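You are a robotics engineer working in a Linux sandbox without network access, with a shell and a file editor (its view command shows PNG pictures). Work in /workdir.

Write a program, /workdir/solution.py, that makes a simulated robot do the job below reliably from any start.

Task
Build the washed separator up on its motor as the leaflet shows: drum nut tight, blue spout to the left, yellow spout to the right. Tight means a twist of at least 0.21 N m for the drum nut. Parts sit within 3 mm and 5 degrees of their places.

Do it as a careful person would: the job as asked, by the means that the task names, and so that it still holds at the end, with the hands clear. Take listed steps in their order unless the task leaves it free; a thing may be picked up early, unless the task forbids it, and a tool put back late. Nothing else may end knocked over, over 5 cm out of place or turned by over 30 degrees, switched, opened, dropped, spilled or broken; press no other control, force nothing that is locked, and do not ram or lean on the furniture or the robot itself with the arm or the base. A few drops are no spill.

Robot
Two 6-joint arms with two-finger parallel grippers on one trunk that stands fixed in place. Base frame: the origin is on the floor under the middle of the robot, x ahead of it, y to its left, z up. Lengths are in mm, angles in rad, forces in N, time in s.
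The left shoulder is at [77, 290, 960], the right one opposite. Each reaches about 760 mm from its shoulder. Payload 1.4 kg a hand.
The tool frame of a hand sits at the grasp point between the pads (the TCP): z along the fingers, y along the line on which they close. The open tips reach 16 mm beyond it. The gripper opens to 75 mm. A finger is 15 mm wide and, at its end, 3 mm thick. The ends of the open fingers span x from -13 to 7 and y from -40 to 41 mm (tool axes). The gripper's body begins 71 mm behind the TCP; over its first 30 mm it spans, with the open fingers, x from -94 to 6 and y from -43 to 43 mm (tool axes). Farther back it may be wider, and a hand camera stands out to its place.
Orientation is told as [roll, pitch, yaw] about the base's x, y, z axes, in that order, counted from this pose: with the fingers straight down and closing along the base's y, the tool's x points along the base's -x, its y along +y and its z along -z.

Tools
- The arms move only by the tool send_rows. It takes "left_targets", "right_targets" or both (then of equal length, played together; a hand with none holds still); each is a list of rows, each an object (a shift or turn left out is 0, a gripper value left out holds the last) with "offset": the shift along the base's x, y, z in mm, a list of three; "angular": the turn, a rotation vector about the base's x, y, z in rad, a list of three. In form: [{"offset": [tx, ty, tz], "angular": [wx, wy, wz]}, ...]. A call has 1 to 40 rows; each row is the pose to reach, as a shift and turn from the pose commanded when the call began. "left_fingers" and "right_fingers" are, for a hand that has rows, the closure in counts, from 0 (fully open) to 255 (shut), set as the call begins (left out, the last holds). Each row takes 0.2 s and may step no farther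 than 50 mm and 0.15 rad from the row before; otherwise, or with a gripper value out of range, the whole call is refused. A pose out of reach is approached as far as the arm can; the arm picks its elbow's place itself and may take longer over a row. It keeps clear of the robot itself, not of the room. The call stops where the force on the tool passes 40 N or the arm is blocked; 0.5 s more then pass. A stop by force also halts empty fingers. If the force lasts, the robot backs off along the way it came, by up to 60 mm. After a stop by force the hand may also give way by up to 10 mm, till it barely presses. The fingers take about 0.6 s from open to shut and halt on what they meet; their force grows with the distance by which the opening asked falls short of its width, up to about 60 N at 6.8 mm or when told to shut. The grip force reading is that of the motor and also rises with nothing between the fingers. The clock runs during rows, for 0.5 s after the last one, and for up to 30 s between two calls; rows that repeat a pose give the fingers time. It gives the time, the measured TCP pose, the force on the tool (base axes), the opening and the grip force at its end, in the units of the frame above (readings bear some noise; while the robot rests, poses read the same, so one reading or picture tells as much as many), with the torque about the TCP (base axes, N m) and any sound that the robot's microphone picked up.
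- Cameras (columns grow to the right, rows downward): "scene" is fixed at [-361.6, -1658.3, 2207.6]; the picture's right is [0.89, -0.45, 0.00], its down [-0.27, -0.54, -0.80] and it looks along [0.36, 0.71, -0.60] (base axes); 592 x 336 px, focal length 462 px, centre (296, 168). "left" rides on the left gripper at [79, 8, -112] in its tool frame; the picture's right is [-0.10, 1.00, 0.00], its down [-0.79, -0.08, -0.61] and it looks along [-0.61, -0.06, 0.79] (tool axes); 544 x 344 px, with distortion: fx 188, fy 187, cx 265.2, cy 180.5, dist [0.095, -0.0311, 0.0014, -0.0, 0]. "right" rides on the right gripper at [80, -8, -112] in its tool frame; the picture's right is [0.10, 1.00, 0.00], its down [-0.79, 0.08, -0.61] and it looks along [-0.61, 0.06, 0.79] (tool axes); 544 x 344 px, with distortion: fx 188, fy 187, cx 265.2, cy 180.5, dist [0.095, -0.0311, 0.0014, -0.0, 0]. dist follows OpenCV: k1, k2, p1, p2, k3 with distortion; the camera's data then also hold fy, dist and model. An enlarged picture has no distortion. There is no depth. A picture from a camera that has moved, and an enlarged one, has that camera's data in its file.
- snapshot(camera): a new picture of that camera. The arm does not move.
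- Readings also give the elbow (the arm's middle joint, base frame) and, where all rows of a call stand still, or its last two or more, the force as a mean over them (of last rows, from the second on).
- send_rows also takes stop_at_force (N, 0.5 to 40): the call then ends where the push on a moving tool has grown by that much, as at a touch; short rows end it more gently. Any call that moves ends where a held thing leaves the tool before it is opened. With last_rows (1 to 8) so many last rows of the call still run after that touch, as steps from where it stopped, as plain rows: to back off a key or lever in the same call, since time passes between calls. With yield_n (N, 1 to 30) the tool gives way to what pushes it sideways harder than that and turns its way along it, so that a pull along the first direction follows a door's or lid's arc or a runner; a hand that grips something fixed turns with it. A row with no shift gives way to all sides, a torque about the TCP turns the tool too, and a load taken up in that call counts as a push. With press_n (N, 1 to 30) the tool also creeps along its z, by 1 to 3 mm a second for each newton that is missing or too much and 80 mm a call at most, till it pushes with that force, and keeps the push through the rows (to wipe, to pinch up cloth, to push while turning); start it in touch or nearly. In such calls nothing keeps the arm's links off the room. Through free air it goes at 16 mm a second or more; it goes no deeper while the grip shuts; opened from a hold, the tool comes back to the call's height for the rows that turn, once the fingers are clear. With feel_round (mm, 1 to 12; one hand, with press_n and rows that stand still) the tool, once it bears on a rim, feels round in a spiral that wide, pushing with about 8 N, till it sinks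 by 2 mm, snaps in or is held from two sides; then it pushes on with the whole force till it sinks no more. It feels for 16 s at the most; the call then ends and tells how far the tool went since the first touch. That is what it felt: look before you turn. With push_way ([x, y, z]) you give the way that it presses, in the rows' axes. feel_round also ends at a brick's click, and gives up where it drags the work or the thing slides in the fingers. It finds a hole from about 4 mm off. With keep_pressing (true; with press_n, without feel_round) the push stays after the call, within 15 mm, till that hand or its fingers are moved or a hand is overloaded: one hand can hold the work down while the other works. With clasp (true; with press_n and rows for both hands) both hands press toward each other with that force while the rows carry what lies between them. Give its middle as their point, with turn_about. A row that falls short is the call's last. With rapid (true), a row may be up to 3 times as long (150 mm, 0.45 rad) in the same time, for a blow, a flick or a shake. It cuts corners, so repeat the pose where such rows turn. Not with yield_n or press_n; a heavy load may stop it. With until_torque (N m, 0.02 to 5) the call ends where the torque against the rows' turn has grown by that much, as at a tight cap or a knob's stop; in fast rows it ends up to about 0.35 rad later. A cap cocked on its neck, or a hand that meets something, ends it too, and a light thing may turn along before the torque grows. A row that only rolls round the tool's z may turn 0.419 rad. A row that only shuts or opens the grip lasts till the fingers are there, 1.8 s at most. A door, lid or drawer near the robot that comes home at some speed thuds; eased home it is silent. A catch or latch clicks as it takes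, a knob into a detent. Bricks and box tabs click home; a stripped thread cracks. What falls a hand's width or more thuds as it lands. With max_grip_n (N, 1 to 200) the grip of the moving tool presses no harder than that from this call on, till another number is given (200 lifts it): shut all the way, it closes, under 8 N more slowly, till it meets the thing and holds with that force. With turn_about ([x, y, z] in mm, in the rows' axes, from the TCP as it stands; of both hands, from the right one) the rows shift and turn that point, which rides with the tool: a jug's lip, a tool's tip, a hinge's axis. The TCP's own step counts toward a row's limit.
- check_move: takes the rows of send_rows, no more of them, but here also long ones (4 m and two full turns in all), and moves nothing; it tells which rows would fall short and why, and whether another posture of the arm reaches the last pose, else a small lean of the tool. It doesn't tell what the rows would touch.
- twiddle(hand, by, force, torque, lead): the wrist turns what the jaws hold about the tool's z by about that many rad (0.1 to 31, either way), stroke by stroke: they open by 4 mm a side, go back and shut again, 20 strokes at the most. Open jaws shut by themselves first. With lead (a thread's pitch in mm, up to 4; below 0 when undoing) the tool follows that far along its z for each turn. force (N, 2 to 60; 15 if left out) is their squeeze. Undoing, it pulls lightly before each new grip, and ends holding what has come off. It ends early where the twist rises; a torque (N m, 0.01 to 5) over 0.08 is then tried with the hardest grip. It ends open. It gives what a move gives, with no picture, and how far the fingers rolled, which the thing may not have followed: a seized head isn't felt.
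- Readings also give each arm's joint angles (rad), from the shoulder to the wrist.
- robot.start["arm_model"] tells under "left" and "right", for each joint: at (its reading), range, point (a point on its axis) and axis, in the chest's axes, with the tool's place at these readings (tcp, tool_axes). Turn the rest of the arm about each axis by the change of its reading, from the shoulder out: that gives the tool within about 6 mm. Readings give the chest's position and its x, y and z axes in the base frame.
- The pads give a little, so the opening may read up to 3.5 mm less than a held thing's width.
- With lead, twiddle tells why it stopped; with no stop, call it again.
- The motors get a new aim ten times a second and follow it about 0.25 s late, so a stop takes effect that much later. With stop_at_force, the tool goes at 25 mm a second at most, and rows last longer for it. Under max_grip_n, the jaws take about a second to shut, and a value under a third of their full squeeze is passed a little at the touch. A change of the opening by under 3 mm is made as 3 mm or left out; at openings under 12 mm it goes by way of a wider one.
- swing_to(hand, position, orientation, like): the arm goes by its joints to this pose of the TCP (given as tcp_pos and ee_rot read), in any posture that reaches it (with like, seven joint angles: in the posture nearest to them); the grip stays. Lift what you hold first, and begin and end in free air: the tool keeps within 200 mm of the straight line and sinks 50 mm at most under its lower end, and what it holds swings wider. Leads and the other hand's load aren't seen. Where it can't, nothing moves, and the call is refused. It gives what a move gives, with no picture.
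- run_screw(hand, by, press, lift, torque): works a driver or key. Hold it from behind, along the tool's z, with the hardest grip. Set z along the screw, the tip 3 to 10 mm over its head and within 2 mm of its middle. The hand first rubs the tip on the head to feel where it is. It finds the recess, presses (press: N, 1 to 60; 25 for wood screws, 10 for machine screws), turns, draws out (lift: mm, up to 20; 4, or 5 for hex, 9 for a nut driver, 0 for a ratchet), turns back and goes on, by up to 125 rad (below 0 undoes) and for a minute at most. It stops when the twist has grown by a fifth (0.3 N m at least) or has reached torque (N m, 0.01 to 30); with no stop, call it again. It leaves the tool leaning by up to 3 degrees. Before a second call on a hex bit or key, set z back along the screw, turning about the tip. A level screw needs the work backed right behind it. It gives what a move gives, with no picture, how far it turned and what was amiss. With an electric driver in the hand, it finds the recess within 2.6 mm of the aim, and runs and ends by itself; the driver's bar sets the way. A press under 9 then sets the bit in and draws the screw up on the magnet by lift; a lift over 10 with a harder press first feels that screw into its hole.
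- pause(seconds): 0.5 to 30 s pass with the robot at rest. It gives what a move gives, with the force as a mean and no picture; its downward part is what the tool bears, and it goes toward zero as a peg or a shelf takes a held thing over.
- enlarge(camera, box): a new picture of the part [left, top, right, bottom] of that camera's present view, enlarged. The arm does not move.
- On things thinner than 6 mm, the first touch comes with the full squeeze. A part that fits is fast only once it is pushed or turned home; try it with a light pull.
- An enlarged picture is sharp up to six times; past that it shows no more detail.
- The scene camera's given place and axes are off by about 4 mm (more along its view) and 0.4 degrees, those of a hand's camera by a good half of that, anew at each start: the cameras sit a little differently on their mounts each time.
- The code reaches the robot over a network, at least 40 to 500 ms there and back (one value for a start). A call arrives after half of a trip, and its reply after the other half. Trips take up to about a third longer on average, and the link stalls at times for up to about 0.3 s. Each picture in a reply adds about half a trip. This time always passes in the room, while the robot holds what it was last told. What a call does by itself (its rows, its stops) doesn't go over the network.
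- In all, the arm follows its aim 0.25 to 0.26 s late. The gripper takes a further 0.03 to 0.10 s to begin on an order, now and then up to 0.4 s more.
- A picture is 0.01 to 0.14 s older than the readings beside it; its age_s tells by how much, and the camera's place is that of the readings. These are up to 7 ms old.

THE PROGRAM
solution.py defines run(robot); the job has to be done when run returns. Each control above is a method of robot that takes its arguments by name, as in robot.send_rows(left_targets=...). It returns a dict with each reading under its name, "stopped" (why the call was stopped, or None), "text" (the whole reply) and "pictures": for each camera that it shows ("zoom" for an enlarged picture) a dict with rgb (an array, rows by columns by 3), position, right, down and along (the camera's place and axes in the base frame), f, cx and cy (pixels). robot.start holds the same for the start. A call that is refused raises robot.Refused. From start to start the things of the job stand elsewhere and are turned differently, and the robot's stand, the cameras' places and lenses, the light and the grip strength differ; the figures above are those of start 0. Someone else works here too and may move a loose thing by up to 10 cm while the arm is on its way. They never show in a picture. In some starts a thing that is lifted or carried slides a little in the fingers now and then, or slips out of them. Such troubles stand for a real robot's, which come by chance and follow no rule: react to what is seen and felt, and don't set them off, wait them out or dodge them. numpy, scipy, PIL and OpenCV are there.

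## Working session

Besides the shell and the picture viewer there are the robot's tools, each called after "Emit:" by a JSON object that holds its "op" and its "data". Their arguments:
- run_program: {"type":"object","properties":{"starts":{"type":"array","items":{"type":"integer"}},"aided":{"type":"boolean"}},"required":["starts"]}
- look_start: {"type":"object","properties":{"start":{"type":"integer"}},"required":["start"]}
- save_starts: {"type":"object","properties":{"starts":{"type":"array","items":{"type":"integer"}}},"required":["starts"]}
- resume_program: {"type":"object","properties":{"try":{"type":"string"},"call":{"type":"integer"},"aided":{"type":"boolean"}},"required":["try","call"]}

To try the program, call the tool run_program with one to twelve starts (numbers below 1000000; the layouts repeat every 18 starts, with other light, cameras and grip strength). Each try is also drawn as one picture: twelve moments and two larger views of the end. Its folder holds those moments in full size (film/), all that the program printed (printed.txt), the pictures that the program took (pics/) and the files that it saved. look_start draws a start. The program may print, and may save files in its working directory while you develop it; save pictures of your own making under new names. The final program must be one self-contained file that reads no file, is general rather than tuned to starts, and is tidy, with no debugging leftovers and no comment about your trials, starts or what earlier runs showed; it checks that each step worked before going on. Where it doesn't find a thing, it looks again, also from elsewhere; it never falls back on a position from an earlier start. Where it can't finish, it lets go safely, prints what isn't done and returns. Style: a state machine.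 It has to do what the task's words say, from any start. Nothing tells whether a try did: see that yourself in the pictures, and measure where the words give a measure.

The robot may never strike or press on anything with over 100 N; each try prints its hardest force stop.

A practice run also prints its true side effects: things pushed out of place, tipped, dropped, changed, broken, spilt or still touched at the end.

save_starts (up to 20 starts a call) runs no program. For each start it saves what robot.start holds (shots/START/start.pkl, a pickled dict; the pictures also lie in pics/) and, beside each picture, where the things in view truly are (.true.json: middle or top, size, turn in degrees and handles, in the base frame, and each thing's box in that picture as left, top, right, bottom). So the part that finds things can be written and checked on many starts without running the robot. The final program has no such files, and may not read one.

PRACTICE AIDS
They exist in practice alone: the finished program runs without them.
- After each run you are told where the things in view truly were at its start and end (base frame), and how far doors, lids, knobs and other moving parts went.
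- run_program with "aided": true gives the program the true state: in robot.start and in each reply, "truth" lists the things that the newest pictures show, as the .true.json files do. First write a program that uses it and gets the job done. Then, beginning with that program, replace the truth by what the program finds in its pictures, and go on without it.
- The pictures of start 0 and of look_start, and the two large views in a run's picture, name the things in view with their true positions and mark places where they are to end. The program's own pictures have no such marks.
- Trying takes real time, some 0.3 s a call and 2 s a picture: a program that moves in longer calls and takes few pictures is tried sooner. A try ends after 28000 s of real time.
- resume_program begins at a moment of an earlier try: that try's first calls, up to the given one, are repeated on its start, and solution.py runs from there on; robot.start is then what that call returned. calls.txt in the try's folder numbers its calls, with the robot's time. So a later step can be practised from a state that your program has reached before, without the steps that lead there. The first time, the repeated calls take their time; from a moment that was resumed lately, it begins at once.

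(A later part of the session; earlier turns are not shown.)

```bash
cd /workdir; cat > meas.py <<'E'
import numpy as np, cv2, pickle
from scipy.optimize import least_squares
from scipy.spatial.transform import Rotation as Rot
np.set_printoptions(precision=2,suppress=True,linewidth=200)
def grid(p,out,sc=2.5,box=None):
    im=p['rgb'][:,:,::-1].astype(np.float32)/255
    im=(im**0.7*255).astype(np.uint8)
    if box is None: box=(0,0,im.shape[1],im.shape[0])
    im=cv2.resize(im[box[1]:box[3],box[0]:box[2]],None,fx=sc,fy=sc,interpolation=cv2.INTER_CUBIC)
    for x in range((box[0]+19)//20*20,box[2],20):
        X=int((x-box[0]+.5)*sc); cv2.line(im,(X,0),(X,6),(0,255,255)); cv2.putText(im,str(x),(X-10,18),0,.35,(0,255,255))
    for y in range((box[1]+19)//20*20,box[3],20):
        Y=int((y-box[1]+.5)*sc); cv2.line(im,(0,Y),(6,Y),(0,255,255)); cv2.putText(im,str(y),(8,Y+4),0,.35,(0,255,255))
    if out: cv2.imwrite(out,im)
    return im
E
cat > solution.py <<'E'
import numpy as np, cv2, pickle, os, time, sys
from scipy.spatial.transform import Rotation as Rot
def run(robot):
    log=[]; st={'r':robot.start}
    print('wall',time.time())
    cmd={h:[np.array(robot.start[h+'_tcp_pos']), Rot.from_euler('xyz',robot.start[h+'_ee_rot']).as_matrix()] for h in ('left','right')}
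    def goto(h,p,rpy,settle=0):
        p0,Ra=cmd[h]; Rb=Rot.from_euler('xyz',rpy).as_matrix()
        d=np.array(p)-p0; w=Rot.from_matrix(Rb@Ra.T).as_rotvec()
        n=int(max(1,np.ceil(np.linalg.norm(d)/30),np.ceil(np.linalg.norm(w)/0.12)))
        rows=[{'offset':list(d*(i+1)/n),'angular':list(w*(i+1)/n)} for i in range(n)]
        r=robot.send_rows(**{h+'_targets':rows}); cmd[h]=[np.array(p,float),Rb]
        print('goto',h,p,rpy,'->',r['time'],r[h+'_tcp_pos'],r[h+'_ee_rot'],r[h+'_contact_force'],r['stopped'],'reach' in r['text'])
        for k in range(settle):
            r=robot.pause(seconds=0.5)
            print('      ',r['time'],r[h+'_tcp_pos'],r[h+'_ee_rot'],r[h+'_contact_force'])
        st['r']=r
        return r
    goto('right',[400,-225,900],[0,0,0],3)
    goto('right',[440,-225,810],[0,0,0],3)
    goto('right',[530,-220,830],[0,0,0],5)
    goto('right',[530,-220,830],[0,-0.5,0],3)
    for k in range(1,7): goto('right',[530+k,-220,830],[0,-0.5,0])
    for k in range(1,8): goto('right',[536-k,-220,830],[0,-0.5,0])
    for k in range(1,7): goto('right',[530,-220+k,830],[0,-0.5,0])
    for k in range(1,8): goto('right',[530,-214-k,830],[0,-0.5,0])
    for k in range(1,7): goto('right',[530,-220,830+2*k],[0,-0.5,0])
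    for k in range(1,8): goto('right',[530,-220,842-2*k],[0,-0.5,0])
    print('wall',time.time())
E
```

```text
(no output)
```

Emit:
{"op": "run_program", "data": {"starts": [7,25,8], "aided": true}}

```text
start 7: the program ran to its end; ended at 58 s after 57 calls; force stops 0; side effects: none; picture: runs/005_start7/film.png
truly, at the start (base frame, mm): drum base middle [412.0, 113.0, 771.0], turned 144.0 degrees; rubber ring middle [565.0, -308.0, 752.0], turned -87.0 degrees; cone disc middle [462.0, -50.0, 758.0], turned -87.0 degrees; cone disc middle [467.0, -138.0, 758.0], turned -87.0 degrees; cone disc middle [472.0, -225.0, 758.0], turned -87.0 degrees; cone disc middle [477.0, -313.0, 758.0], turned -87.0 degrees; cone disc middle [550.0, -45.0, 758.0], turned -87.0 degrees; cone disc middle [555.0, -133.0, 758.0], turned -87.0 degrees; dividing disc middle [560.0, -220.0, 763.0], turned -87.0 degrees; drum cover middle [347.0, 2.0, 754.0], turned -69.0 degrees; skim milk spout middle [377.0, 312.0, 747.0], turned 82.0 degrees; cream spout middle [638.0, 253.0, 755.0], turned -21.0 degrees; float chamber middle [364.0, 619.0, 751.0], turned 125.0 degrees; float middle [338.0, -312.0, 741.0], turned 31.0 degrees; milk bowl middle [562.0, 488.0, 769.0], turned -76.0 degrees; milk plug middle [347.0, -216.0, 780.0], turned -83.0 degrees
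truly, at the end (base frame, mm): drum base middle [412.0, 113.0, 771.0], turned 144.0 degrees; rubber ring middle [565.0, -308.0, 752.0], turned -87.0 degrees; cone disc middle [462.0, -50.0, 758.0], turned -87.0 degrees; cone disc middle [467.0, -138.0, 758.0], turned -87.0 degrees; cone disc middle [472.0, -225.0, 758.0], turned -87.0 degrees; cone disc middle [477.0, -313.0, 758.0], turned -87.0 degrees; cone disc middle [550.0, -45.0, 758.0], turned -87.0 degrees; cone disc middle [555.0, -133.0, 758.0], turned -87.0 degrees; dividing disc middle [560.0, -220.0, 763.0], turned -87.0 degrees; drum cover middle [347.0, 2.0, 754.0], turned -69.0 degrees; skim milk spout middle [377.0, 312.0, 747.0], turned 82.0 degrees; cream spout middle [638.0, 253.0, 755.0], turned -21.0 degrees; float chamber middle [364.0, 619.0, 751.0], turned 125.0 degrees; float middle [338.0, -312.0, 741.0], turned 31.0 degrees; milk bowl middle [562.0, 488.0, 769.0], turned -76.0 degrees; milk plug middle [347.0, -216.0, 780.0], turned -83.0 degrees
o right [530, -215, 830] [0, -0.5, 0] -> 41.3 [530.2, -216.0, 830.8] [0.013, -0.506, -0.004] [-0.6, 0.3, 0.1] None False
goto right [530, -216, 830] [0, -0.5, 0] -> 42.2 [530.5, -216.6, 831.1] [0.012, -0.506, -0.005] [0.6, 0.5, 0.3] None False
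goto right [530, -217, 830] [0, -0.5, 0] -> 43.0 [530.5, -216.6, 831.0] [0.012, -0.506, -0.005] [0.2, -0.5, -0.8] None False
goto right [530, -218, 830] [0, -0.5, 0] -> 43.9 [530.5, -217.5, 830.8] [0.012, -0.506, -0.005] [1.7, -0.5, -0.6] None False
goto right [530, -219, 830] [0, -0.5, 0] -> 44.8 [530.7, -218.6, 830.9] [0.01, -0.506, -0.005] [0.4, 0.2, -0.6] None False
goto right [530, -220, 830] [0, -0.5, 0] -> 45.6 [530.7, -219.4, 831.0] [0.01, -0.506, -0.005] [1.2, -0.5, 0.6] None False
goto right [530, -221, 830] [0, -0.5, 0] -> 46.5 [531.1, -220.6, 831.0] [0.009, -0.506, -0.005] [0.6, 0.9, 0.4] None False
goto right [530, -220, 832] [0, -0.5, 0] -> 47.4 [531.0, -220.3, 831.3] [0.009, -0.506, -0.005] [-0.1, -0.3, -0.5] None False
goto right [530, -220, 834] [0, -0.5, 0] -> 48.3 [530.8, -220.1, 832.3] [0.009, -0.506, -0.005] [-0.9, -0.3, 0.1] None False
goto right [530, -220, 836] [0, -0.5, 0] -> 49.2 [530.1, -220.4, 834.6] [0.009, -0.504, -0.005] [0.1, -0.1, 0.6] None False
goto right [530, -220, 838] [0, -0.5, 0] -> 50.0 [530.4, -220.2, 835.9] [0.009, -0.504, -0.005] [0.3, -0.4, -0.2] None False
goto right [530, -220, 840] [0, -0.5, 0] -> 50.9 [530.6, -220.3, 838.1] [0.009, -0.504, -0.005] [-1.4, 0.3, -1.8] None False
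goto right [530, -220, 842] [0, -0.5, 0] -> 51.8 [530.3, -220.5, 840.2] [0.009, -0.506, -0.006] [-0.4, -0.3, -1.0] None False
goto right [530, -220, 840] [0, -0.5, 0] -> 52.7 [530.3, -220.3, 840.1] [0.009, -0.506, -0.004] [1.2, 0.0, 0.4] None False
goto right [530, -220, 838] [0, -0.5, 0] -> 53.5 [530.9, -220.6, 840.3] [0.009, -0.508, -0.005] [-0.3, 0.7, 0.0] None False
goto right [530, -220, 836] [0, -0.5, 0] -> 54.4 [531.9, -219.9, 840.5] [0.01, -0.511, -0.005] [0.1, 0.0, 0.9] None False
goto right [530, -220, 834] [0, -0.5, 0] -> 55.3 [531.9, -220.5, 839.1] [0.01, -0.515, -0.007] [-0.8, 0.1, 0.3] None False
goto right [530, -220, 832] [0, -0.5, 0] -> 56.1 [532.3, -220.1, 838.0] [0.01, -0.517, -0.005] [-0.8, -0.6, -0.3] None False
goto right [530, -220, 830] [0, -0.5, 0] -> 57.1 [532.6, -220.1, 836.4] [0.01, -0.517, -0.005] [0.0, 0.8, 0.0] None False
goto right [530, -220, 828] [0, -0.5, 0] -> 58.0 [532.4, -219.7, 834.8] [0.01, -0.518, -0.005] [1.0, -1.1, 0.7] None False
wall 1798309584.7119234

start 25: the program ran to its end; ended at 58 s after 57 calls; force stops 0; side effects: none; picture: runs/005_start25/film.png
truly, at the start (base frame, mm): drum base middle [412.0, 113.0, 771.0], turned 144.0 degrees; rubber ring middle [565.0, -308.0, 752.0], turned -87.0 degrees; cone disc middle [462.0, -50.0, 758.0], turned -87.0 degrees; cone disc middle [467.0, -138.0, 758.0], turned -87.0 degrees; cone disc middle [472.0, -225.0, 758.0], turned -87.0 degrees; cone disc middle [477.0, -313.0, 758.0], turned -87.0 degrees; cone disc middle [550.0, -45.0, 758.0], turned -87.0 degrees; cone disc middle [555.0, -133.0, 758.0], turned -87.0 degrees; dividing disc middle [560.0, -220.0, 763.0], turned -87.0 degrees; drum cover middle [347.0, 2.0, 754.0], turned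 -69.0 degrees; skim milk spout middle [377.0, 312.0, 747.0], turned 82.0 degrees; cream spout middle [638.0, 253.0, 755.0], turned -21.0 degrees; float chamber middle [364.0, 619.0, 751.0], turned 125.0 degrees; float middle [338.0, -312.0, 741.0], turned 31.0 degrees; milk bowl middle [562.0, 488.0, 769.0], turned -76.0 degrees; milk plug middle [347.0, -216.0, 780.0], turned -83.0 degrees
truly, at the end (base frame, mm): drum base middle [412.0, 113.0, 771.0], turned 144.0 degrees; rubber ring middle [565.0, -308.0, 752.0], turned -87.0 degrees; cone disc middle [462.0, -50.0, 758.0], turned -87.0 degrees; cone disc middle [467.0, -138.0, 758.0], turned -87.0 degrees; cone disc middle [472.0, -225.0, 758.0], turned -87.0 degrees; cone disc middle [477.0, -313.0, 758.0], turned -87.0 degrees; cone disc middle [550.0, -45.0, 758.0], turned -87.0 degrees; cone disc middle [555.0, -133.0, 758.0], turned -87.0 degrees; dividing disc middle [560.0, -220.0, 763.0], turned -87.0 degrees; drum cover middle [347.0, 2.0, 754.0], turned -69.0 degrees; skim milk spout middle [377.0, 312.0, 747.0], turned 82.0 degrees; cream spout middle [638.0, 253.0, 755.0], turned -21.0 degrees; float chamber middle [364.0, 619.0, 751.0], turned 125.0 degrees; float middle [338.0, -312.0, 741.0], turned 31.0 degrees; milk bowl middle [562.0, 488.0, 769.0], turned -76.0 degrees; milk plug middle [347.0, -216.0, 780.0], turned -83.0 degrees
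alse
goto right [530, -215, 830] [0, -0.5, 0] -> 41.4 [531.7, -215.4, 830.4] [0.012, -0.502, 0.0] [0.1, 1.0, -0.4] None False
goto right [530, -216, 830] [0, -0.5, 0] -> 42.2 [531.4, -216.6, 830.6] [0.012, -0.502, -0.002] [0.3, 0.1, 0.8] None False
goto right [530, -217, 830] [0, -0.5, 0] -> 43.1 [531.4, -216.5, 830.6] [0.012, -0.502, -0.002] [0.7, -0.1, -0.3] None False
goto right [530, -218, 830] [0, -0.5, 0] -> 44.0 [531.6, -217.0, 830.6] [0.012, -0.502, -0.004] [0.3, -0.3, -0.3] None False
goto right [530, -219, 830] [0, -0.5, 0] -> 44.8 [530.7, -217.4, 830.2] [0.012, -0.502, -0.004] [0.1, 0.5, 0.2] None False
goto right [530, -220, 830] [0, -0.5, 0] -> 45.7 [531.1, -218.6, 830.2] [0.01, -0.502, -0.004] [0.3, 0.3, -0.1] None False
goto right [530, -221, 830] [0, -0.5, 0] -> 46.6 [531.1, -219.5, 830.2] [0.009, -0.503, -0.004] [-0.2, 0.1, -1.0] None False
goto right [530, -220, 832] [0, -0.5, 0] -> 47.4 [531.4, -218.7, 831.7] [0.01, -0.504, -0.002] [0.2, 0.5, 0.7] None False
goto right [530, -220, 834] [0, -0.5, 0] -> 48.4 [530.8, -219.1, 833.3] [0.009, -0.503, -0.002] [-0.1, 0.0, 0.9] None False
goto right [530, -220, 836] [0, -0.5, 0] -> 49.3 [531.3, -219.9, 835.9] [0.01, -0.504, -0.004] [-1.0, 0.1, -0.4] None False
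goto right [530, -220, 838] [0, -0.5, 0] -> 50.2 [531.0, -218.0, 837.1] [0.009, -0.503, 0.0] [-1.3, -0.5, -0.5] None False
goto right [530, -220, 840] [0, -0.5, 0] -> 51.1 [531.2, -219.4, 838.4] [0.009, -0.503, -0.002] [-0.5, -1.0, -0.6] None False
goto right [530, -220, 842] [0, -0.5, 0] -> 52.0 [531.1, -219.5, 839.7] [0.009, -0.503, -0.004] [0.5, 0.4, 0.1] None False
goto right [530, -220, 840] [0, -0.5, 0] -> 52.9 [531.1, -219.2, 839.7] [0.009, -0.503, -0.002] [0.3, 0.6, 0.0] None False
goto right [530, -220, 838] [0, -0.5, 0] -> 53.8 [531.4, -219.1, 839.7] [0.009, -0.504, -0.002] [0.4, 0.5, 1.1] None False
goto right [530, -220, 836] [0, -0.5, 0] -> 54.6 [532.2, -218.5, 840.0] [0.011, -0.51, -0.002] [-1.0, 0.2, 0.9] None False
goto right [530, -220, 834] [0, -0.5, 0] -> 55.5 [532.8, -219.6, 839.5] [0.012, -0.513, -0.003] [1.8, 0.8, -0.5] None False
goto right [530, -220, 832] [0, -0.5, 0] -> 56.4 [533.0, -218.9, 837.4] [0.012, -0.513, -0.003] [0.5, -0.2, 0.0] None False
goto right [530, -220, 830] [0, -0.5, 0] -> 57.2 [532.9, -219.1, 836.0] [0.012, -0.513, -0.003] [0.7, -0.6, 0.5] None False
goto right [530, -220, 828] [0, -0.5, 0] -> 58.1 [532.9, -219.3, 834.1] [0.012, -0.515, -0.004] [0.3, 0.8, 0.9] None False
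wall 1798309576.9166596

start 8: the program ran to its end; ended at 69 s after 57 calls; force stops 0; side effects: none; picture: runs/005_start8/film.png
truly, at the start (base frame, mm): drum base middle [366.0, 181.0, 771.0], turned 87.0 degrees; rubber ring middle [557.0, -294.0, 752.0], turned -92.0 degrees; cone disc middle [477.0, -27.0, 758.0], turned -92.0 degrees; cone disc middle [475.0, -115.0, 758.0], turned -92.0 degrees; cone disc middle [472.0, -203.0, 758.0], turned -92.0 degrees; cone disc middle [469.0, -291.0, 758.0], turned -92.0 degrees; cone disc middle [565.0, -30.0, 758.0], turned -92.0 degrees; cone disc middle [563.0, -118.0, 758.0], turned -92.0 degrees; dividing disc middle [560.0, -206.0, 763.0], turned -92.0 degrees; drum cover middle [362.0, 68.0, 754.0], turned -97.0 degrees; skim milk spout middle [384.0, 355.0, 747.0], turned 99.0 degrees; cream spout middle [582.0, 280.0, 755.0], turned 178.0 degrees; float chamber middle [427.0, 547.0, 751.0], turned -104.0 degrees; float middle [318.0, -317.0, 741.0], turned -157.0 degrees; milk bowl middle [645.0, 484.0, 769.0], turned 55.0 degrees; milk plug middle [354.0, -191.0, 780.0], turned -85.0 degrees
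truly, at the end (base frame, mm): drum base middle [366.0, 181.0, 771.0], turned 87.0 degrees; rubber ring middle [557.0, -294.0, 752.0], turned -92.0 degrees; cone disc middle [477.0, -27.0, 758.0], turned -92.0 degrees; cone disc middle [475.0, -115.0, 758.0], turned -92.0 degrees; cone disc middle [472.0, -203.0, 758.0], turned -92.0 degrees; cone disc middle [469.0, -291.0, 758.0], turned -92.0 degrees; cone disc middle [565.0, -30.0, 758.0], turned -92.0 degrees; cone disc middle [563.0, -118.0, 758.0], turned -92.0 degrees; dividing disc middle [560.0, -206.0, 763.0], turned -92.0 degrees; drum cover middle [362.0, 68.0, 754.0], turned -97.0 degrees; skim milk spout middle [384.0, 355.0, 747.0], turned 99.0 degrees; cream spout middle [582.0, 280.0, 755.0], turned 178.0 degrees; float chamber middle [427.0, 547.0, 751.0], turned -104.0 degrees; float middle [318.0, -317.0, 741.0], turned -157.0 degrees; milk bowl middle [645.0, 484.0, 769.0], turned 55.0 degrees; milk plug middle [354.0, -191.0, 780.0], turned -85.0 degrees
se
goto right [530, -215, 830] [0, -0.5, 0] -> 47.9 [530.5, -214.6, 830.4] [0.0, -0.499, 0.002] [-0.9, 0.2, 0.3] None False
goto right [530, -216, 830] [0, -0.5, 0] -> 49.0 [530.4, -215.9, 829.9] [0.003, -0.497, -0.002] [1.7, 0.7, -0.4] None False
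goto right [530, -217, 830] [0, -0.5, 0] -> 50.0 [530.0, -216.2, 829.3] [0.0, -0.497, -0.002] [0.9, 0.0, -0.7] None False
goto right [530, -218, 830] [0, -0.5, 0] -> 51.1 [529.8, -217.3, 829.3] [0.0, -0.496, -0.002] [0.1, 0.8, 0.2] None False
goto right [530, -219, 830] [0, -0.5, 0] -> 52.2 [529.5, -218.5, 828.5] [0.0, -0.494, -0.002] [0.6, 0.2, 0.6] None False
goto right [530, -220, 830] [0, -0.5, 0] -> 53.2 [529.5, -218.5, 828.5] [0.0, -0.494, -0.002] [0.8, -0.1, -0.1] None False
goto right [530, -221, 830] [0, -0.5, 0] -> 54.3 [528.9, -220.3, 828.5] [-0.002, -0.494, -0.002] [-0.5, -0.3, -0.2] None False
goto right [530, -220, 832] [0, -0.5, 0] -> 55.3 [528.6, -219.9, 829.0] [-0.002, -0.492, -0.002] [-0.8, -0.1, -0.2] None False
goto right [530, -220, 834] [0, -0.5, 0] -> 56.4 [528.4, -220.2, 829.5] [-0.002, -0.492, -0.002] [-0.1, 0.8, 0.0] None False
goto right [530, -220, 836] [0, -0.5, 0] -> 57.8 [528.2, -219.9, 831.4] [-0.002, -0.492, 0.0] [-2.5, 0.3, -0.8] None False
goto right [530, -220, 838] [0, -0.5, 0] -> 58.9 [529.3, -220.1, 833.9] [-0.002, -0.492, -0.002] [-0.5, 1.1, -0.6] None False
goto right [530, -220, 840] [0, -0.5, 0] -> 59.9 [528.6, -219.8, 835.5] [-0.002, -0.492, 0.0] [0.0, -0.9, -0.9] None False
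goto right [530, -220, 842] [0, -0.5, 0] -> 61.0 [528.4, -220.3, 837.2] [-0.002, -0.492, -0.002] [-0.3, -0.4, -0.3] None False
goto right [530, -220, 840] [0, -0.5, 0] -> 62.1 [528.4, -220.3, 837.1] [-0.002, -0.492, -0.002] [-1.1, 0.3, -0.3] None False
goto right [530, -220, 838] [0, -0.5, 0] -> 63.2 [529.6, -220.2, 837.4] [0.0, -0.498, -0.002] [-0.1, 0.7, -0.5] None False
goto right [530, -220, 836] [0, -0.5, 0] -> 64.2 [529.9, -219.9, 837.0] [0.0, -0.501, -0.002] [1.2, -0.2, 0.1] None False
goto right [530, -220, 834] [0, -0.5, 0] -> 65.3 [530.7, -219.5, 836.7] [0.0, -0.503, -0.001] [-0.4, -0.7, 1.5] None False
goto right [530, -220, 832] [0, -0.5, 0] -> 66.4 [530.8, -219.6, 835.1] [0.0, -0.504, -0.001] [0.1, -0.2, 0.8] None False
goto right [530, -220, 830] [0, -0.5, 0] -> 67.4 [531.3, -219.8, 833.4] [0.002, -0.504, -0.003] [-1.2, 0.7, 0.2] None False
goto right [530, -220, 828] [0, -0.5, 0] -> 68.5 [531.5, -219.7, 832.3] [0.001, -0.506, -0.002] [0.0, 0.3, 1.1] None False
wall 1798309598.9684498
```

```bash
cd /workdir/runs; grep wall 005*/printed.txt; head -36 005_start7/printed.txt | cut -c1-130; sed -n 10,20p 005_start8/printed.txt | cut -c1-130
```

```text
005_start25/printed.txt:wall 1798309514.1182451
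005_start25/printed.txt:wall 1798309576.9166596
005_start7/printed.txt:wall 1798309519.2930064
005_start7/printed.txt:wall 1798309584.7119234
005_start8/printed.txt:wall 1798309522.8290625
005_start8/printed.txt:wall 1798309598.9684498
wall 1798309519.2930064
goto right [400, -225, 900] [0, 0, 0] -> 2.4 [397.8, -226.3, 901.8] [-0.002, 0.007, 0.0] [-2.6, -0.4, -0.3] None False
       3.6 [398.9, -226.4, 901.9] [-0.002, 0.003, 0.0] [-1.0, 0.4, -0.2]
       4.7 [398.9, -226.3, 901.9] [-0.002, 0.003, 0.0] [-0.7, 0.2, 0.7]
       5.9 [398.9, -226.3, 901.9] [-0.002, 0.003, 0.0] [-0.3, 0.4, 0.3]
goto right [440, -225, 810] [0, 0, 0] -> 7.4 [437.8, -223.6, 811.7] [-0.002, 0.007, -0.002] [-1.9, 0.5, 0.6] None False
       8.6 [438.3, -223.6, 811.4] [-0.002, 0.006, -0.002] [0.0, 0.3, -0.9]
       9.7 [438.3, -223.6, 811.4] [-0.002, 0.006, -0.002] [-0.2, 0.2, 0.6]
       10.9 [438.4, -223.8, 811.5] [-0.002, 0.006, -0.002] [-0.9, 0.5, 0.2]
goto right [530, -220, 830] [0, 0, 0] -> 12.6 [525.8, -218.3, 830.6] [-0.004, 0.015, 0.0] [-2.5, -0.4, -0.5] None False
       13.8 [531.1, -217.4, 835.0] [0.002, -0.011, -0.002] [1.6, 0.3, 0.1]
       14.9 [530.8, -217.5, 834.8] [0.0, -0.009, -0.002] [0.6, 0.5, 0.2]
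       16.0 [529.1, -217.8, 832.9] [0.0, -0.002, -0.002] [1.9, -0.3, -0.1]
       17.2 [529.1, -217.8, 832.9] [0.0, -0.002, -0.002] [2.0, 0.1, -0.1]
       18.3 [529.0, -217.9, 832.8] [0.0, -0.002, -0.002] [1.1, 0.1, 0.7]
goto right [530, -220, 830] [0, -0.5, 0] -> 20.5 [531.2, -221.1, 833.3] [0.016, -0.529, -0.009] [-2.4, -0.7, -0.6] stopped in row 
       21.6 [528.7, -221.7, 832.3] [0.012, -0.517, -0.007] [-2.2, -1.7, -0.4]
       22.8 [531.4, -221.0, 835.0] [0.014, -0.524, -0.007] [-1.6, 0.0, -0.5]
       23.9 [531.5, -220.9, 835.1] [0.014, -0.524, -0.007] [-2.4, -0.9, 0.8]
goto right [531, -220, 830] [0, -0.5, 0] -> 24.8 [534.5, -221.2, 834.1] [0.014, -0.524, -0.008] [-1.7, -0.1, -0.1] None False
goto right [532, -220, 830] [0, -0.5, 0] -> 25.7 [534.2, -220.6, 834.2] [0.012, -0.52, -0.007] [-0.4, 0.0, 0.7] None False
goto right [533, -220, 830] [0, -0.5, 0] -> 26.6 [535.5, -221.7, 834.5] [0.012, -0.518, -0.01] [-1.4, 0.7, 0.0] None False
goto right [534, -220, 830] [0, -0.5, 0] -> 27.4 [536.3, -220.8, 834.2] [0.012, -0.518, -0.008] [-1.1, 0.1, -0.3] None False
goto right [535, -220, 830] [0, -0.5, 0] -> 28.4 [537.5, -220.7, 834.3] [0.012, -0.517, -0.008] [-3.1, -0.5, -0.2] None False
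goto right [536, -220, 830] [0, -0.5, 0] -> 29.3 [537.6, -220.1, 834.0] [0.012, -0.516, -0.007] [-0.4, -1.0, -0.1] None False
goto right [535, -220, 830] [0, -0.5, 0] -> 30.1 [537.6, -220.1, 834.1] [0.012, -0.516, -0.007] [-0.6, 0.5, 0.4] None False
goto right [534, -220, 830] [0, -0.5, 0] -> 31.0 [537.4, -220.0, 834.0] [0.012, -0.516, -0.007] [1.0, -0.4, -0.5] None False
goto right [533, -220, 830] [0, -0.5, 0] -> 31.9 [535.7, -219.9, 832.9] [0.01, -0.513, -0.005] [1.9, 0.3, -0.3] None False
goto right [532, -220, 830] [0, -0.5, 0] -> 32.7 [534.0, -221.5, 831.0] [0.01, -0.508, -0.009] [-0.2, -0.5, 0.0] None False
goto right [531, -220, 830] [0, -0.5, 0] -> 33.6 [532.4, -220.5, 830.6] [0.009, -0.506, -0.005] [-0.9, 0.1, -0.6] None False
goto right [530, -220, 830] [0, -0.5, 0] -> 34.4 [531.6, -222.2, 830.3] [0.009, -0.506, -0.007] [2.5, 0.5, -0.7] None False
goto right [529, -220, 830] [0, -0.5, 0] -> 35.3 [530.9, -220.6, 830.8] [0.009, -0.504, -0.005] [0.5, -0.5, 0.0] None False
goto right [530, -219, 830] [0, -0.5, 0] -> 36.1 [530.9, -220.6, 830.7] [0.009, -0.504, -0.005] [0.8, 0.2, -1.5] None False
goto right [530, -218, 830] [0, -0.5, 0] -> 37.0 [530.7, -220.0, 830.6] [0.009, -0.504, -0.004] [-0.3, -0.9, -0.4] None False
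goto right [530, -217, 830] [0, -0.5, 0] -> 37.8 [530.5, -219.0, 830.7] [0.011, -0.504, -0.004] [0.2, -0.6, 0.1] None False
goto right [530, -216, 830] [0, -0.5, 0] -> 38.7 [530.4, -217.9, 830.8] [0.011, -0.506, -0.002] [0.2, 0.4, 0.4] None False
goto right [530, -220, 830] [0, 0, 0] -> 14.0 [531.8, -217.9, 831.1] [0.003, -0.017, -0.002] [-3.0, -0.6, -0.7] None False
       15.3 [535.1, -218.2, 828.5] [0.005, -0.028, -0.003] [-2.2, -0.4, -0.3]
       16.7 [536.9, -218.2, 830.1] [0.005, -0.035, -0.004] [-3.5, -0.7, -0.6]
       18.0 [537.0, -218.2, 830.1] [0.005, -0.035, -0.004] [-2.5, -0.9, -0.4]
       19.4 [537.1, -218.2, 830.2] [0.005, -0.037, -0.004] [-2.4, 0.0, 0.2]
       20.8 [537.2, -218.2, 830.2] [0.005, -0.037, -0.004] [-1.9, -0.2, -1.2]
goto right [530, -220, 830] [0, -0.5, 0] -> 22.6 [530.0, -220.1, 828.7] [0.0, -0.485, -0.002] [2.4, -0.5, -0.7] None False
       23.9 [530.1, -220.0, 828.1] [0.0, -0.489, -0.002] [1.2, 0.4, 0.0]
       25.3 [529.6, -220.1, 827.5] [0.0, -0.487, -0.002] [2.4, -0.3, -0.1]
       26.6 [529.5, -220.1, 827.5] [0.0, -0.485, -0.002] [2.2, -0.1, 0.8]
goto right [531, -220, 830] [0, -0.5, 0] -> 27.7 [529.7, -220.3, 827.3] [0.0, -0.487, -0.002] [0.4, 0.5, 0.2] None False
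```

```bash
cd /workdir/runs; grep stopped 005_start7/printed.txt; cd /workdir; python3 - <<'E'
from meas import *
L=dict(pickle.load(open('runs/004_start7/log.pkl','rb')))
Z=lambda n:L[n]['pictures']['zoom']
a=grid(Z('base'),None,2.5,(130,50,350,290));b=grid(Z('cover'),None,2.2,(80,15,350,288));c=grid(Z('disc'),None,2.4,(130,20,410,270))
H=600
cv2.imwrite('v/a.png',np.hstack([x[:H] for x in (a,b,c)]))
E
```

```text
goto right [530, -220, 830] [0, -0.5, 0] -> 20.5 [531.2, -221.1, 833.3] [0.016, -0.529, -0.009] [-2.4, -0.7, -0.6] stopped in row 5 (right hand): the arm was blocked; the commanded pose is now the measured one False
```

View /workdir/v/a.png

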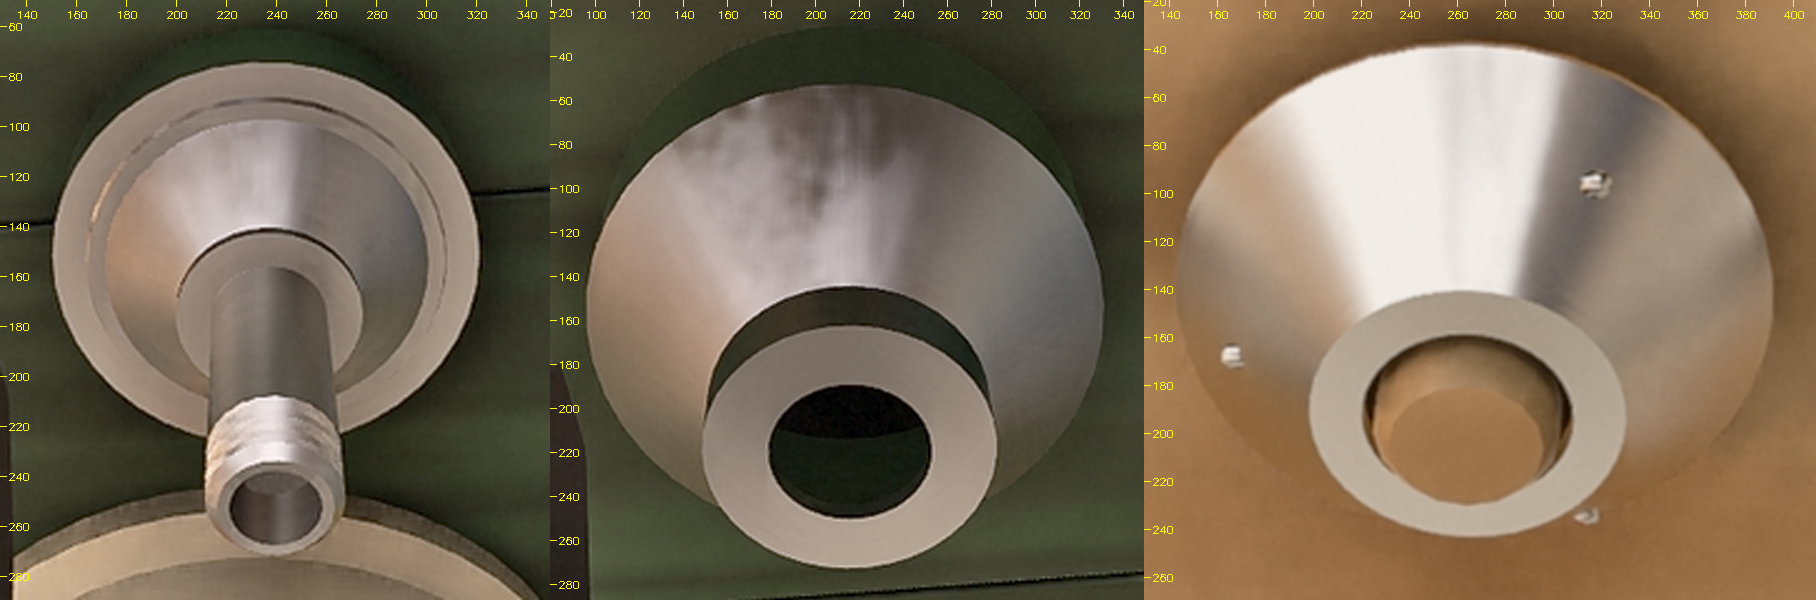

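```bash
cd /workdir; cat > kin.py <<'E'
import numpy as np
from scipy.spatial.transform import Rotation as Rot
DOWN=np.diag([-1.,1.,-1.])
def rx(a): c,s=np.cos(a),np.sin(a); return np.array([[1,0,0],[0,c,-s],[0,s,c]])
def ry(a): c,s=np.cos(a),np.sin(a); return np.array([[c,0,s],[0,1,0],[-s,0,c]])
def rz(a): c,s=np.cos(a),np.sin(a); return np.array([[c,-s,0],[s,c,0],[0,0,1]])
BASE={'left':np.array([60.,300,960]),'right':np.array([60.,-300,960])}
LO=np.array([-2.5,-1.53,0.04,-1.53,-1.53,-2.05]);HI=np.array([2.5,2.05,3.05,1.53,1.53,2.05])
TOOL=np.array([-44.,0,-166.3])
def chain(h,q):
    A=rz(q[0]); s=BASE[h]+A@[20,0,0]; e=s+A@ry(q[1])@[0,0,264]; j=e+A@ry(q[1]+q[2]-np.pi/2)@[245,0,60]
    B=A@ry(q[1]+q[2]+q[3]-np.pi); w=j+B@[0,0,-74]; C=B@rx(q[4]); R=C@rz(q[5])
    return w+R@TOOL,R,np.array([BASE[h],s,e,j,w,w]),np.array([A[:,2],A[:,1],A[:,1],A[:,1],B[:,0],C[:,2]])
def fk(h,q): return chain(h,q)[:2]
def ik(h,p,R):
    w=p-R@TOOL-BASE[h]; a=np.arctan2(w[1],w[0]); M=rz(-a)@R
    a5=-np.arcsin(np.clip(M[1,2],-1,1)); ph=np.arctan2(M[0,2],M[2,2]); a6=np.arctan2(M[1,0],M[1,1])
    j=rz(-a)@w+ry(ph)@[0,0,74]-[20,0,0]; d=np.hypot(j[0],j[2]); L=np.hypot(245,60)
    c=(d*d-264**2-L*L)/(2*264*L)
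    if abs(c)>1: return None
    b=np.arccos(c); q2=np.arctan2(j[0],j[2])-np.arctan2(L*np.sin(b),264+L*np.cos(b)); q3=b+np.arctan2(60,245)
    return np.array([a,q2,q3,ph+np.pi-q2-q3,a5,a6])
def ok(h,p,R,m=0.05,el=0.6):
    q=ik(h,p,R)
    return q is not None and (q>LO+m).all() and (q<HI-m).all() and q[2]>el
def canon(h,j):
    s=-1 if h=='left' else 1
    return np.array([s*j[0],j[1],j[3],j[4],-s*(j[5]-np.pi/2),-s*j[6]])
def ori(yaw,pitch,roll=0): return rz(yaw)@ry(-pitch)@rx(roll)
if __name__=='__main__':
    import pickle
    np.set_printoptions(precision=3,suppress=True,linewidth=200)
    for n,r in pickle.load(open('runs/004_start7/log.pkl','rb'))[::9]:
        if n=='move':
          for h in BASE:
            q=canon(h,r[h+'_joint angles']);p,R=fk(h,q);R2=Rot.from_euler('xyz',r[h+'_ee_rot']).as_matrix()
            print(p-r[h+'_tcp_pos'],Rot.from_matrix(R@R2.T).as_rotvec(),ik(h,np.array(r[h+'_tcp_pos']),R2)-q)
    # least pitch at radius r, height z, for yaw relative to the radial
    for yaw in (0,0.8,1.57,1.9):
        print('yaw',yaw)
        for z in (740,800,860,900,940,1000,1050,1100):
            row=[]
            for r in (250,300,400,450,500,550,600,650,700):
                v=[pt for pt in np.arange(0,91,2) if ok('left',BASE['left']*[1,1,0]+[r,0,z],ori(yaw,np.radians(pt)))]
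                row.append(f'{v[0]:2d}-{v[-1]:2d}' if v else '  -  ')
            print(z,' '.join(row))
E
python3 kin.py
cat > solution.py <<'E'
import numpy as np, cv2, pickle, os, time, sys
sys.path.insert(0,'/workdir')
from kin import *
def run(robot):
    log=[]; rng=np.random.default_rng(1)
    cmd={h:[np.array(robot.start[h+'_tcp_pos']), Rot.from_euler('xyz',robot.start[h+'_ee_rot']).as_matrix()] for h in ('left','right')}
    def goto(h,p,Rb,**kw):
        p0,Ra=cmd[h]
        d=np.array(p)-p0; w=Rot.from_matrix(Rb@Ra.T).as_rotvec()
        n=int(max(1,np.ceil(np.linalg.norm(d)/35),np.ceil(np.linalg.norm(w)/0.12)))
        rows=[{'offset':list(d*min(1,(i+1)/n)),'angular':list(w*min(1,(i+1)/n))} for i in range(n+2)]
        r=robot.send_rows(**{h+'_targets':rows},**kw); cmd[h]=[np.array(p,float),Rb]
        if r['stopped'] or 'reach' in r['text']:
            print(r['stopped'],p); cmd[h]=[np.array(r[h+'_tcp_pos']), Rot.from_euler('xyz',r[h+'_ee_rot']).as_matrix()]
        return r
    T=robot.start['truth']; c=np.mean([t['centre'] for t in T if t['name'] in('cone disc','dividing disc','rubber ring')],axis=0)
    for h in ('right','left'):
        o='left' if h=='right' else 'right'
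        goto(o,[280,450 if o=='left' else -500,1000],ori(0,0.2))
        # fingers
        goto(h,[420,BASE[h][1],1050],ori(0,0.9))
        for cnt in (0,60,150,200,255,0):
            r=goto(h,*cmd[h],**{h+'_fingers':cnt}); r=goto(h,*cmd[h])
            log.append(('fing',h,r,robot.snapshot(camera=h)['pictures'][h],robot.enlarge(camera=h,box=[185,130,345,231])['pictures']['zoom']))
        k=0
        while k<36:
            R=ori(rng.uniform(-1.5,1.5),rng.uniform(0,0.9),rng.uniform(-.25,.25))
            look=R@[0.61,0,-0.79]
            p=c+rng.uniform(-60,60,3)*[1,2,0]-look*rng.uniform(120,380)+rng.uniform(-60,60,3)
            if p[2]<915 or p[2]>1050 or p[0]<250 or p[0]>560: continue
            p0,R0=cmd[h]; w=Rot.from_matrix(R@R0.T).as_rotvec()
            if np.linalg.norm(w)>1.0: continue
            if not all(ok(h,p0+(p-p0)*t,Rot.from_rotvec(w*t).as_matrix()@R0) for t in (.25,.5,.75,1)): 
                if k or not ok(h,p,R): continue
            k+=1
            r=goto(h,p,R)
            log.append(('cal',h,r,robot.snapshot(camera=h)['pictures'][h],(p,R)))
            if k%9==0:
                for d in ([0,3,0],[0,3,0],[0,-3,0],[0,-3,0],[0,-3,0],[0,0,-6],[0,0,-6],[0,0,6],[0,0,6]):
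                    r=goto(h,cmd[h][0]+d,R)
                    log.append(('small',h,r,robot.snapshot(camera=h)['pictures'][h],tuple(cmd[h])))
    pickle.dump((log,T),open('log.pkl','wb'))
E
```

```text
[-0.367 -0.462 -0.07 ] [ 0.     0.001 -0.001] [ 0.001  0.    -0.001 -0.     0.    -0.   ]
[-0.095  0.089 -0.296] [ 0.002  0.002 -0.   ] [ 0.    -0.002  0.001 -0.002 -0.001 -0.   ]
[ 0.414 -0.324 -0.204] [-0.001 -0.    -0.001] [ 0.001 -0.001  0.001 -0.     0.001 -0.   ]
[-0.095  0.089 -0.296] [ 0.002  0.002 -0.   ] [ 0.    -0.002  0.001 -0.002 -0.001 -0.   ]
[-0.14  -0.108  0.349] [-0.001  0.    -0.001] [-0.     0.     0.001 -0.002  0.001  0.001]
[-0.37   0.123  0.049] [-0.  0. -0.] [-0.001  0.001 -0.001 -0.     0.     0.001]
[ 0.16  -0.008  0.349] [ 0.001 -0.002 -0.   ] [ 0.     0.003 -0.004  0.003 -0.001  0.   ]
[0.057 0.053 0.189] [0.001 0.001 0.   ] [ 0.001 -0.     0.001 -0.001 -0.002 -0.001]
yaw 0
740  0-42  0-54  0-64  0-70  4-76 16-82 28-90 42-90 56-90
800  0-44  0-58  0-70  0-76  6-80 18-86 30-90 42-90 56-90
860  0-52  0-62  0-78  0-82 10-86 22-90 32-90 44-90 58-90
900  0-62  0-68  0-84  2-86 12-90 24-90 36-90 46-90 60-90
940  0-70  0-76  0-90  6-90 16-90 28-90 38-90 50-90 62-90
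1000  0-86  0-88  8-90 14-90 24-90 34-90 44-90 56-90 68-90
1050  8-90 10-90 16-90 22-90 32-90 42-90 50-90 62-90 74-90
1100 20-90 20-90 26-90 32-90 40-90 48-90 58-90 68-90 80-90
yaw 0.8
740  0-84  0-78  0-80  0-84  2-86 18-90 36-90 58-90   -  
800  0-86  0-82  0-84  0-86  4-88 22-90 38-90 58-90   -  
860  0-86  0-84  0-86  0-88 10-90 26-90 42-90 60-90 84-90
900  0-86  0-88  0-88  0-90 14-90 30-90 46-90 62-90 84-90
940  0-86  0-90  0-90  6-90 20-90 36-90 50-90 66-90 86-90
1000  0-86  0-90  8-90 18-90 30-90 44-90 58-90 72-90   -  
1050 12-86 12-90 22-90 28-90 40-90 54-90 66-90 78-90   -  
1100 32-86 30-90 34-90 40-90 50-90 62-90 72-90 84-90   -  
yaw 1.57
740  0-42  0-46  0-52  0-56  0-50   -     -     -     -  
800  0-42  0-46  0-52  0-56  0-48   -     -     -     -  
860  0-42  0-46  0-52  0-54  0-32   -     -     -     -  
900  0-42  0-46  0-52  0-44   -     -     -     -     -  
940  0-42  0-46  0-44  0-20   -     -     -     -     -  
1000  0-26  0-28   -     -     -     -     -     -     -  
1050   -     -     -     -     -     -     -     -     -  
1100   -     -     -     -     -     -     -     -     -  
yaw 1.9
740  0-20  0-22  0-24  0-24  0-24   -     -     -     -  
800  0-20  0-22  0-24  0-24  0-22   -     -     -     -  
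860  0-20  0-22  0-24  0-24  0-12   -     -     -     -  
900  0-20  0-22  0-24  0-20  0- 0   -     -     -     -  
940  0-20  0-22  0-20  0- 6   -     -     -     -     -  
1000  0-10  0-10   -     -     -     -     -     -     -  
1050   -     -     -     -     -     -     -     -     -  
1100   -     -     -     -     -     -     -     -     -  
```

Emit:
{"op": "run_program", "data": {"starts": [7,8,5,35], "aided": true}}

```text
start 7: the program ran to its end; ended at 330 s after 340 calls; force stops 0; side effects: none; picture: runs/006_start7/film.png
truly, at the start (base frame, mm): drum base middle [412.0, 113.0, 771.0], turned 144.0 degrees; rubber ring middle [565.0, -308.0, 752.0], turned -87.0 degrees; cone disc middle [462.0, -50.0, 758.0], turned -87.0 degrees; cone disc middle [467.0, -138.0, 758.0], turned -87.0 degrees; cone disc middle [472.0, -225.0, 758.0], turned -87.0 degrees; cone disc middle [477.0, -313.0, 758.0], turned -87.0 degrees; cone disc middle [550.0, -45.0, 758.0], turned -87.0 degrees; cone disc middle [555.0, -133.0, 758.0], turned -87.0 degrees; dividing disc middle [560.0, -220.0, 763.0], turned -87.0 degrees; drum cover middle [347.0, 2.0, 754.0], turned -69.0 degrees; skim milk spout middle [377.0, 312.0, 747.0], turned 82.0 degrees; cream spout middle [638.0, 253.0, 755.0], turned -21.0 degrees; float chamber middle [364.0, 619.0, 751.0], turned 125.0 degrees; float middle [338.0, -312.0, 741.0], turned 31.0 degrees; milk bowl middle [562.0, 488.0, 769.0], turned -76.0 degrees; milk plug middle [347.0, -216.0, 780.0], turned -83.0 degrees
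truly, at the end (base frame, mm): drum base middle [412.0, 113.0, 771.0], turned 144.0 degrees; rubber ring middle [565.0, -308.0, 752.0], turned -87.0 degrees; cone disc middle [462.0, -50.0, 758.0], turned -87.0 degrees; cone disc middle [467.0, -138.0, 758.0], turned -87.0 degrees; cone disc middle [472.0, -225.0, 758.0], turned -87.0 degrees; cone disc middle [477.0, -313.0, 758.0], turned -87.0 degrees; cone disc middle [550.0, -45.0, 758.0], turned -87.0 degrees; cone disc middle [555.0, -133.0, 758.0], turned -87.0 degrees; dividing disc middle [560.0, -220.0, 763.0], turned -87.0 degrees; drum cover middle [347.0, 2.0, 754.0], turned -69.0 degrees; skim milk spout middle [377.0, 312.0, 747.0], turned 82.0 degrees; cream spout middle [638.0, 253.0, 755.0], turned -21.0 degrees; float chamber middle [364.0, 619.0, 751.0], turned 125.0 degrees; float middle [338.0, -312.0, 741.0], turned 31.0 degrees; milk bowl middle [562.0, 488.0, 769.0], turned -76.0 degrees; milk plug middle [347.0, -216.0, 780.0], turned -83.0 degrees

start 8: the program ran to its end; ended at 410 s after 340 calls; force stops 0; side effects: none; picture: runs/006_start8/film.png
truly, at the start (base frame, mm): drum base middle [366.0, 181.0, 771.0], turned 87.0 degrees; rubber ring middle [557.0, -294.0, 752.0], turned -92.0 degrees; cone disc middle [477.0, -27.0, 758.0], turned -92.0 degrees; cone disc middle [475.0, -115.0, 758.0], turned -92.0 degrees; cone disc middle [472.0, -203.0, 758.0], turned -92.0 degrees; cone disc middle [469.0, -291.0, 758.0], turned -92.0 degrees; cone disc middle [565.0, -30.0, 758.0], turned -92.0 degrees; cone disc middle [563.0, -118.0, 758.0], turned -92.0 degrees; dividing disc middle [560.0, -206.0, 763.0], turned -92.0 degrees; drum cover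 middle [362.0, 68.0, 754.0], turned -97.0 degrees; skim milk spout middle [384.0, 355.0, 747.0], turned 99.0 degrees; cream spout middle [582.0, 280.0, 755.0], turned 178.0 degrees; float chamber middle [427.0, 547.0, 751.0], turned -104.0 degrees; float middle [318.0, -317.0, 741.0], turned -157.0 degrees; milk bowl middle [645.0, 484.0, 769.0], turned 55.0 degrees; milk plug middle [354.0, -191.0, 780.0], turned -85.0 degrees
truly, at the end (base frame, mm): drum base middle [366.0, 181.0, 771.0], turned 87.0 degrees; rubber ring middle [557.0, -294.0, 752.0], turned -92.0 degrees; cone disc middle [477.0, -27.0, 758.0], turned -92.0 degrees; cone disc middle [475.0, -115.0, 758.0], turned -92.0 degrees; cone disc middle [472.0, -203.0, 758.0], turned -92.0 degrees; cone disc middle [469.0, -291.0, 758.0], turned -92.0 degrees; cone disc middle [565.0, -30.0, 758.0], turned -92.0 degrees; cone disc middle [563.0, -118.0, 758.0], turned -92.0 degrees; dividing disc middle [560.0, -206.0, 763.0], turned -92.0 degrees; drum cover middle [362.0, 68.0, 754.0], turned -97.0 degrees; skim milk spout middle [384.0, 355.0, 747.0], turned 99.0 degrees; cream spout middle [582.0, 280.0, 755.0], turned 178.0 degrees; float chamber middle [427.0, 547.0, 751.0], turned -104.0 degrees; float middle [318.0, -317.0, 741.0], turned -157.0 degrees; milk bowl middle [645.0, 484.0, 769.0], turned 55.0 degrees; milk plug middle [354.0, -191.0, 780.0], turned -85.0 degrees

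start 5: the program ran to its end; ended at 356 s after 340 calls; force stops 0; side effects: none; picture: runs/006_start5/film.png
truly, at the start (base frame, mm): drum base middle [331.0, 241.0, 771.0], turned -1.0 degrees; rubber ring middle [521.0, -214.0, 752.0], turned -92.0 degrees; cone disc middle [444.0, 53.0, 758.0], turned -92.0 degrees; cone disc middle [441.0, -35.0, 758.0], turned -92.0 degrees; cone disc middle [437.0, -123.0, 758.0], turned -92.0 degrees; cone disc middle [433.0, -211.0, 758.0], turned -92.0 degrees; cone disc middle [532.0, 49.0, 758.0], turned -92.0 degrees; cone disc middle [528.0, -38.0, 758.0], turned -92.0 degrees; dividing disc middle [525.0, -126.0, 763.0], turned -92.0 degrees; drum cover middle [208.0, 65.0, 754.0], turned -139.0 degrees; skim milk spout middle [313.0, 405.0, 747.0], turned 91.0 degrees; cream spout middle [504.0, 386.0, 755.0], turned -179.0 degrees; float chamber middle [317.0, 591.0, 751.0], turned 105.0 degrees; float middle [326.0, 25.0, 741.0], turned 101.0 degrees; milk bowl middle [565.0, 612.0, 769.0], turned -164.0 degrees; milk plug middle [339.0, -207.0, 780.0], turned -70.0 degrees
truly, at the end (base frame, mm): drum base middle [331.0, 241.0, 771.0], turned -1.0 degrees; rubber ring middle [521.0, -214.0, 752.0], turned -92.0 degrees; cone disc middle [444.0, 53.0, 758.0], turned -92.0 degrees; cone disc middle [441.0, -35.0, 758.0], turned -92.0 degrees; cone disc middle [437.0, -123.0, 758.0], turned -92.0 degrees; cone disc middle [433.0, -211.0, 758.0], turned -92.0 degrees; cone disc middle [532.0, 49.0, 758.0], turned -92.0 degrees; cone disc middle [528.0, -38.0, 758.0], turned -92.0 degrees; dividing disc middle [525.0, -126.0, 763.0], turned -92.0 degrees; drum cover middle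 [208.0, 65.0, 754.0], turned -139.0 degrees; skim milk spout middle [313.0, 405.0, 747.0], turned 91.0 degrees; cream spout middle [504.0, 386.0, 755.0], turned -179.0 degrees; float chamber middle [317.0, 591.0, 751.0], turned 105.0 degrees; float middle [326.0, 25.0, 741.0], turned 101.0 degrees; milk bowl middle [565.0, 612.0, 769.0], turned -164.0 degrees; milk plug middle [339.0, -207.0, 780.0], turned -70.0 degrees

start 35: the program ran to its end; ended at 313 s after 340 calls; force stops 0; side effects: none; picture: runs/006_start35/film.png
truly, at the start (base frame, mm): drum base middle [314.0, 184.0, 771.0], turned 14.0 degrees; rubber ring middle [568.0, -247.0, 752.0], turned -87.0 degrees; cone disc middle [468.0, 13.0, 758.0], turned -87.0 degrees; cone disc middle [472.0, -75.0, 758.0], turned -87.0 degrees; cone disc middle [476.0, -163.0, 758.0], turned -87.0 degrees; cone disc middle [480.0, -251.0, 758.0], turned -87.0 degrees; cone disc middle [556.0, 17.0, 758.0], turned -87.0 degrees; cone disc middle [560.0, -71.0, 758.0], turned -87.0 degrees; dividing disc middle [564.0, -159.0, 763.0], turned -87.0 degrees; drum cover middle [348.0, 14.0, 754.0], turned 19.0 degrees; skim milk spout middle [367.0, 357.0, 747.0], turned 74.0 degrees; cream spout middle [622.0, 326.0, 755.0], turned -169.0 degrees; float chamber middle [327.0, 564.0, 751.0], turned 51.0 degrees; float middle [380.0, -351.0, 741.0], turned -155.0 degrees; milk bowl middle [643.0, 564.0, 769.0], turned 16.0 degrees; milk plug middle [352.0, -202.0, 780.0], turned -89.0 degrees
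truly, at the end (base frame, mm): drum base middle [314.0, 184.0, 771.0], turned 14.0 degrees; rubber ring middle [568.0, -247.0, 752.0], turned -87.0 degrees; cone disc middle [468.0, 13.0, 758.0], turned -87.0 degrees; cone disc middle [472.0, -75.0, 758.0], turned -87.0 degrees; cone disc middle [476.0, -163.0, 758.0], turned -87.0 degrees; cone disc middle [480.0, -251.0, 758.0], turned -87.0 degrees; cone disc middle [556.0, 17.0, 758.0], turned -87.0 degrees; cone disc middle [560.0, -71.0, 758.0], turned -87.0 degrees; dividing disc middle [564.0, -159.0, 763.0], turned -87.0 degrees; drum cover middle [348.0, 14.0, 754.0], turned 19.0 degrees; skim milk spout middle [367.0, 357.0, 747.0], turned 74.0 degrees; cream spout middle [622.0, 326.0, 755.0], turned -169.0 degrees; float chamber middle [327.0, 564.0, 751.0], turned 51.0 degrees; float middle [380.0, -351.0, 741.0], turned -155.0 degrees; milk bowl middle [643.0, 564.0, 769.0], turned 16.0 degrees; milk plug middle [352.0, -202.0, 780.0], turned -89.0 degrees
```

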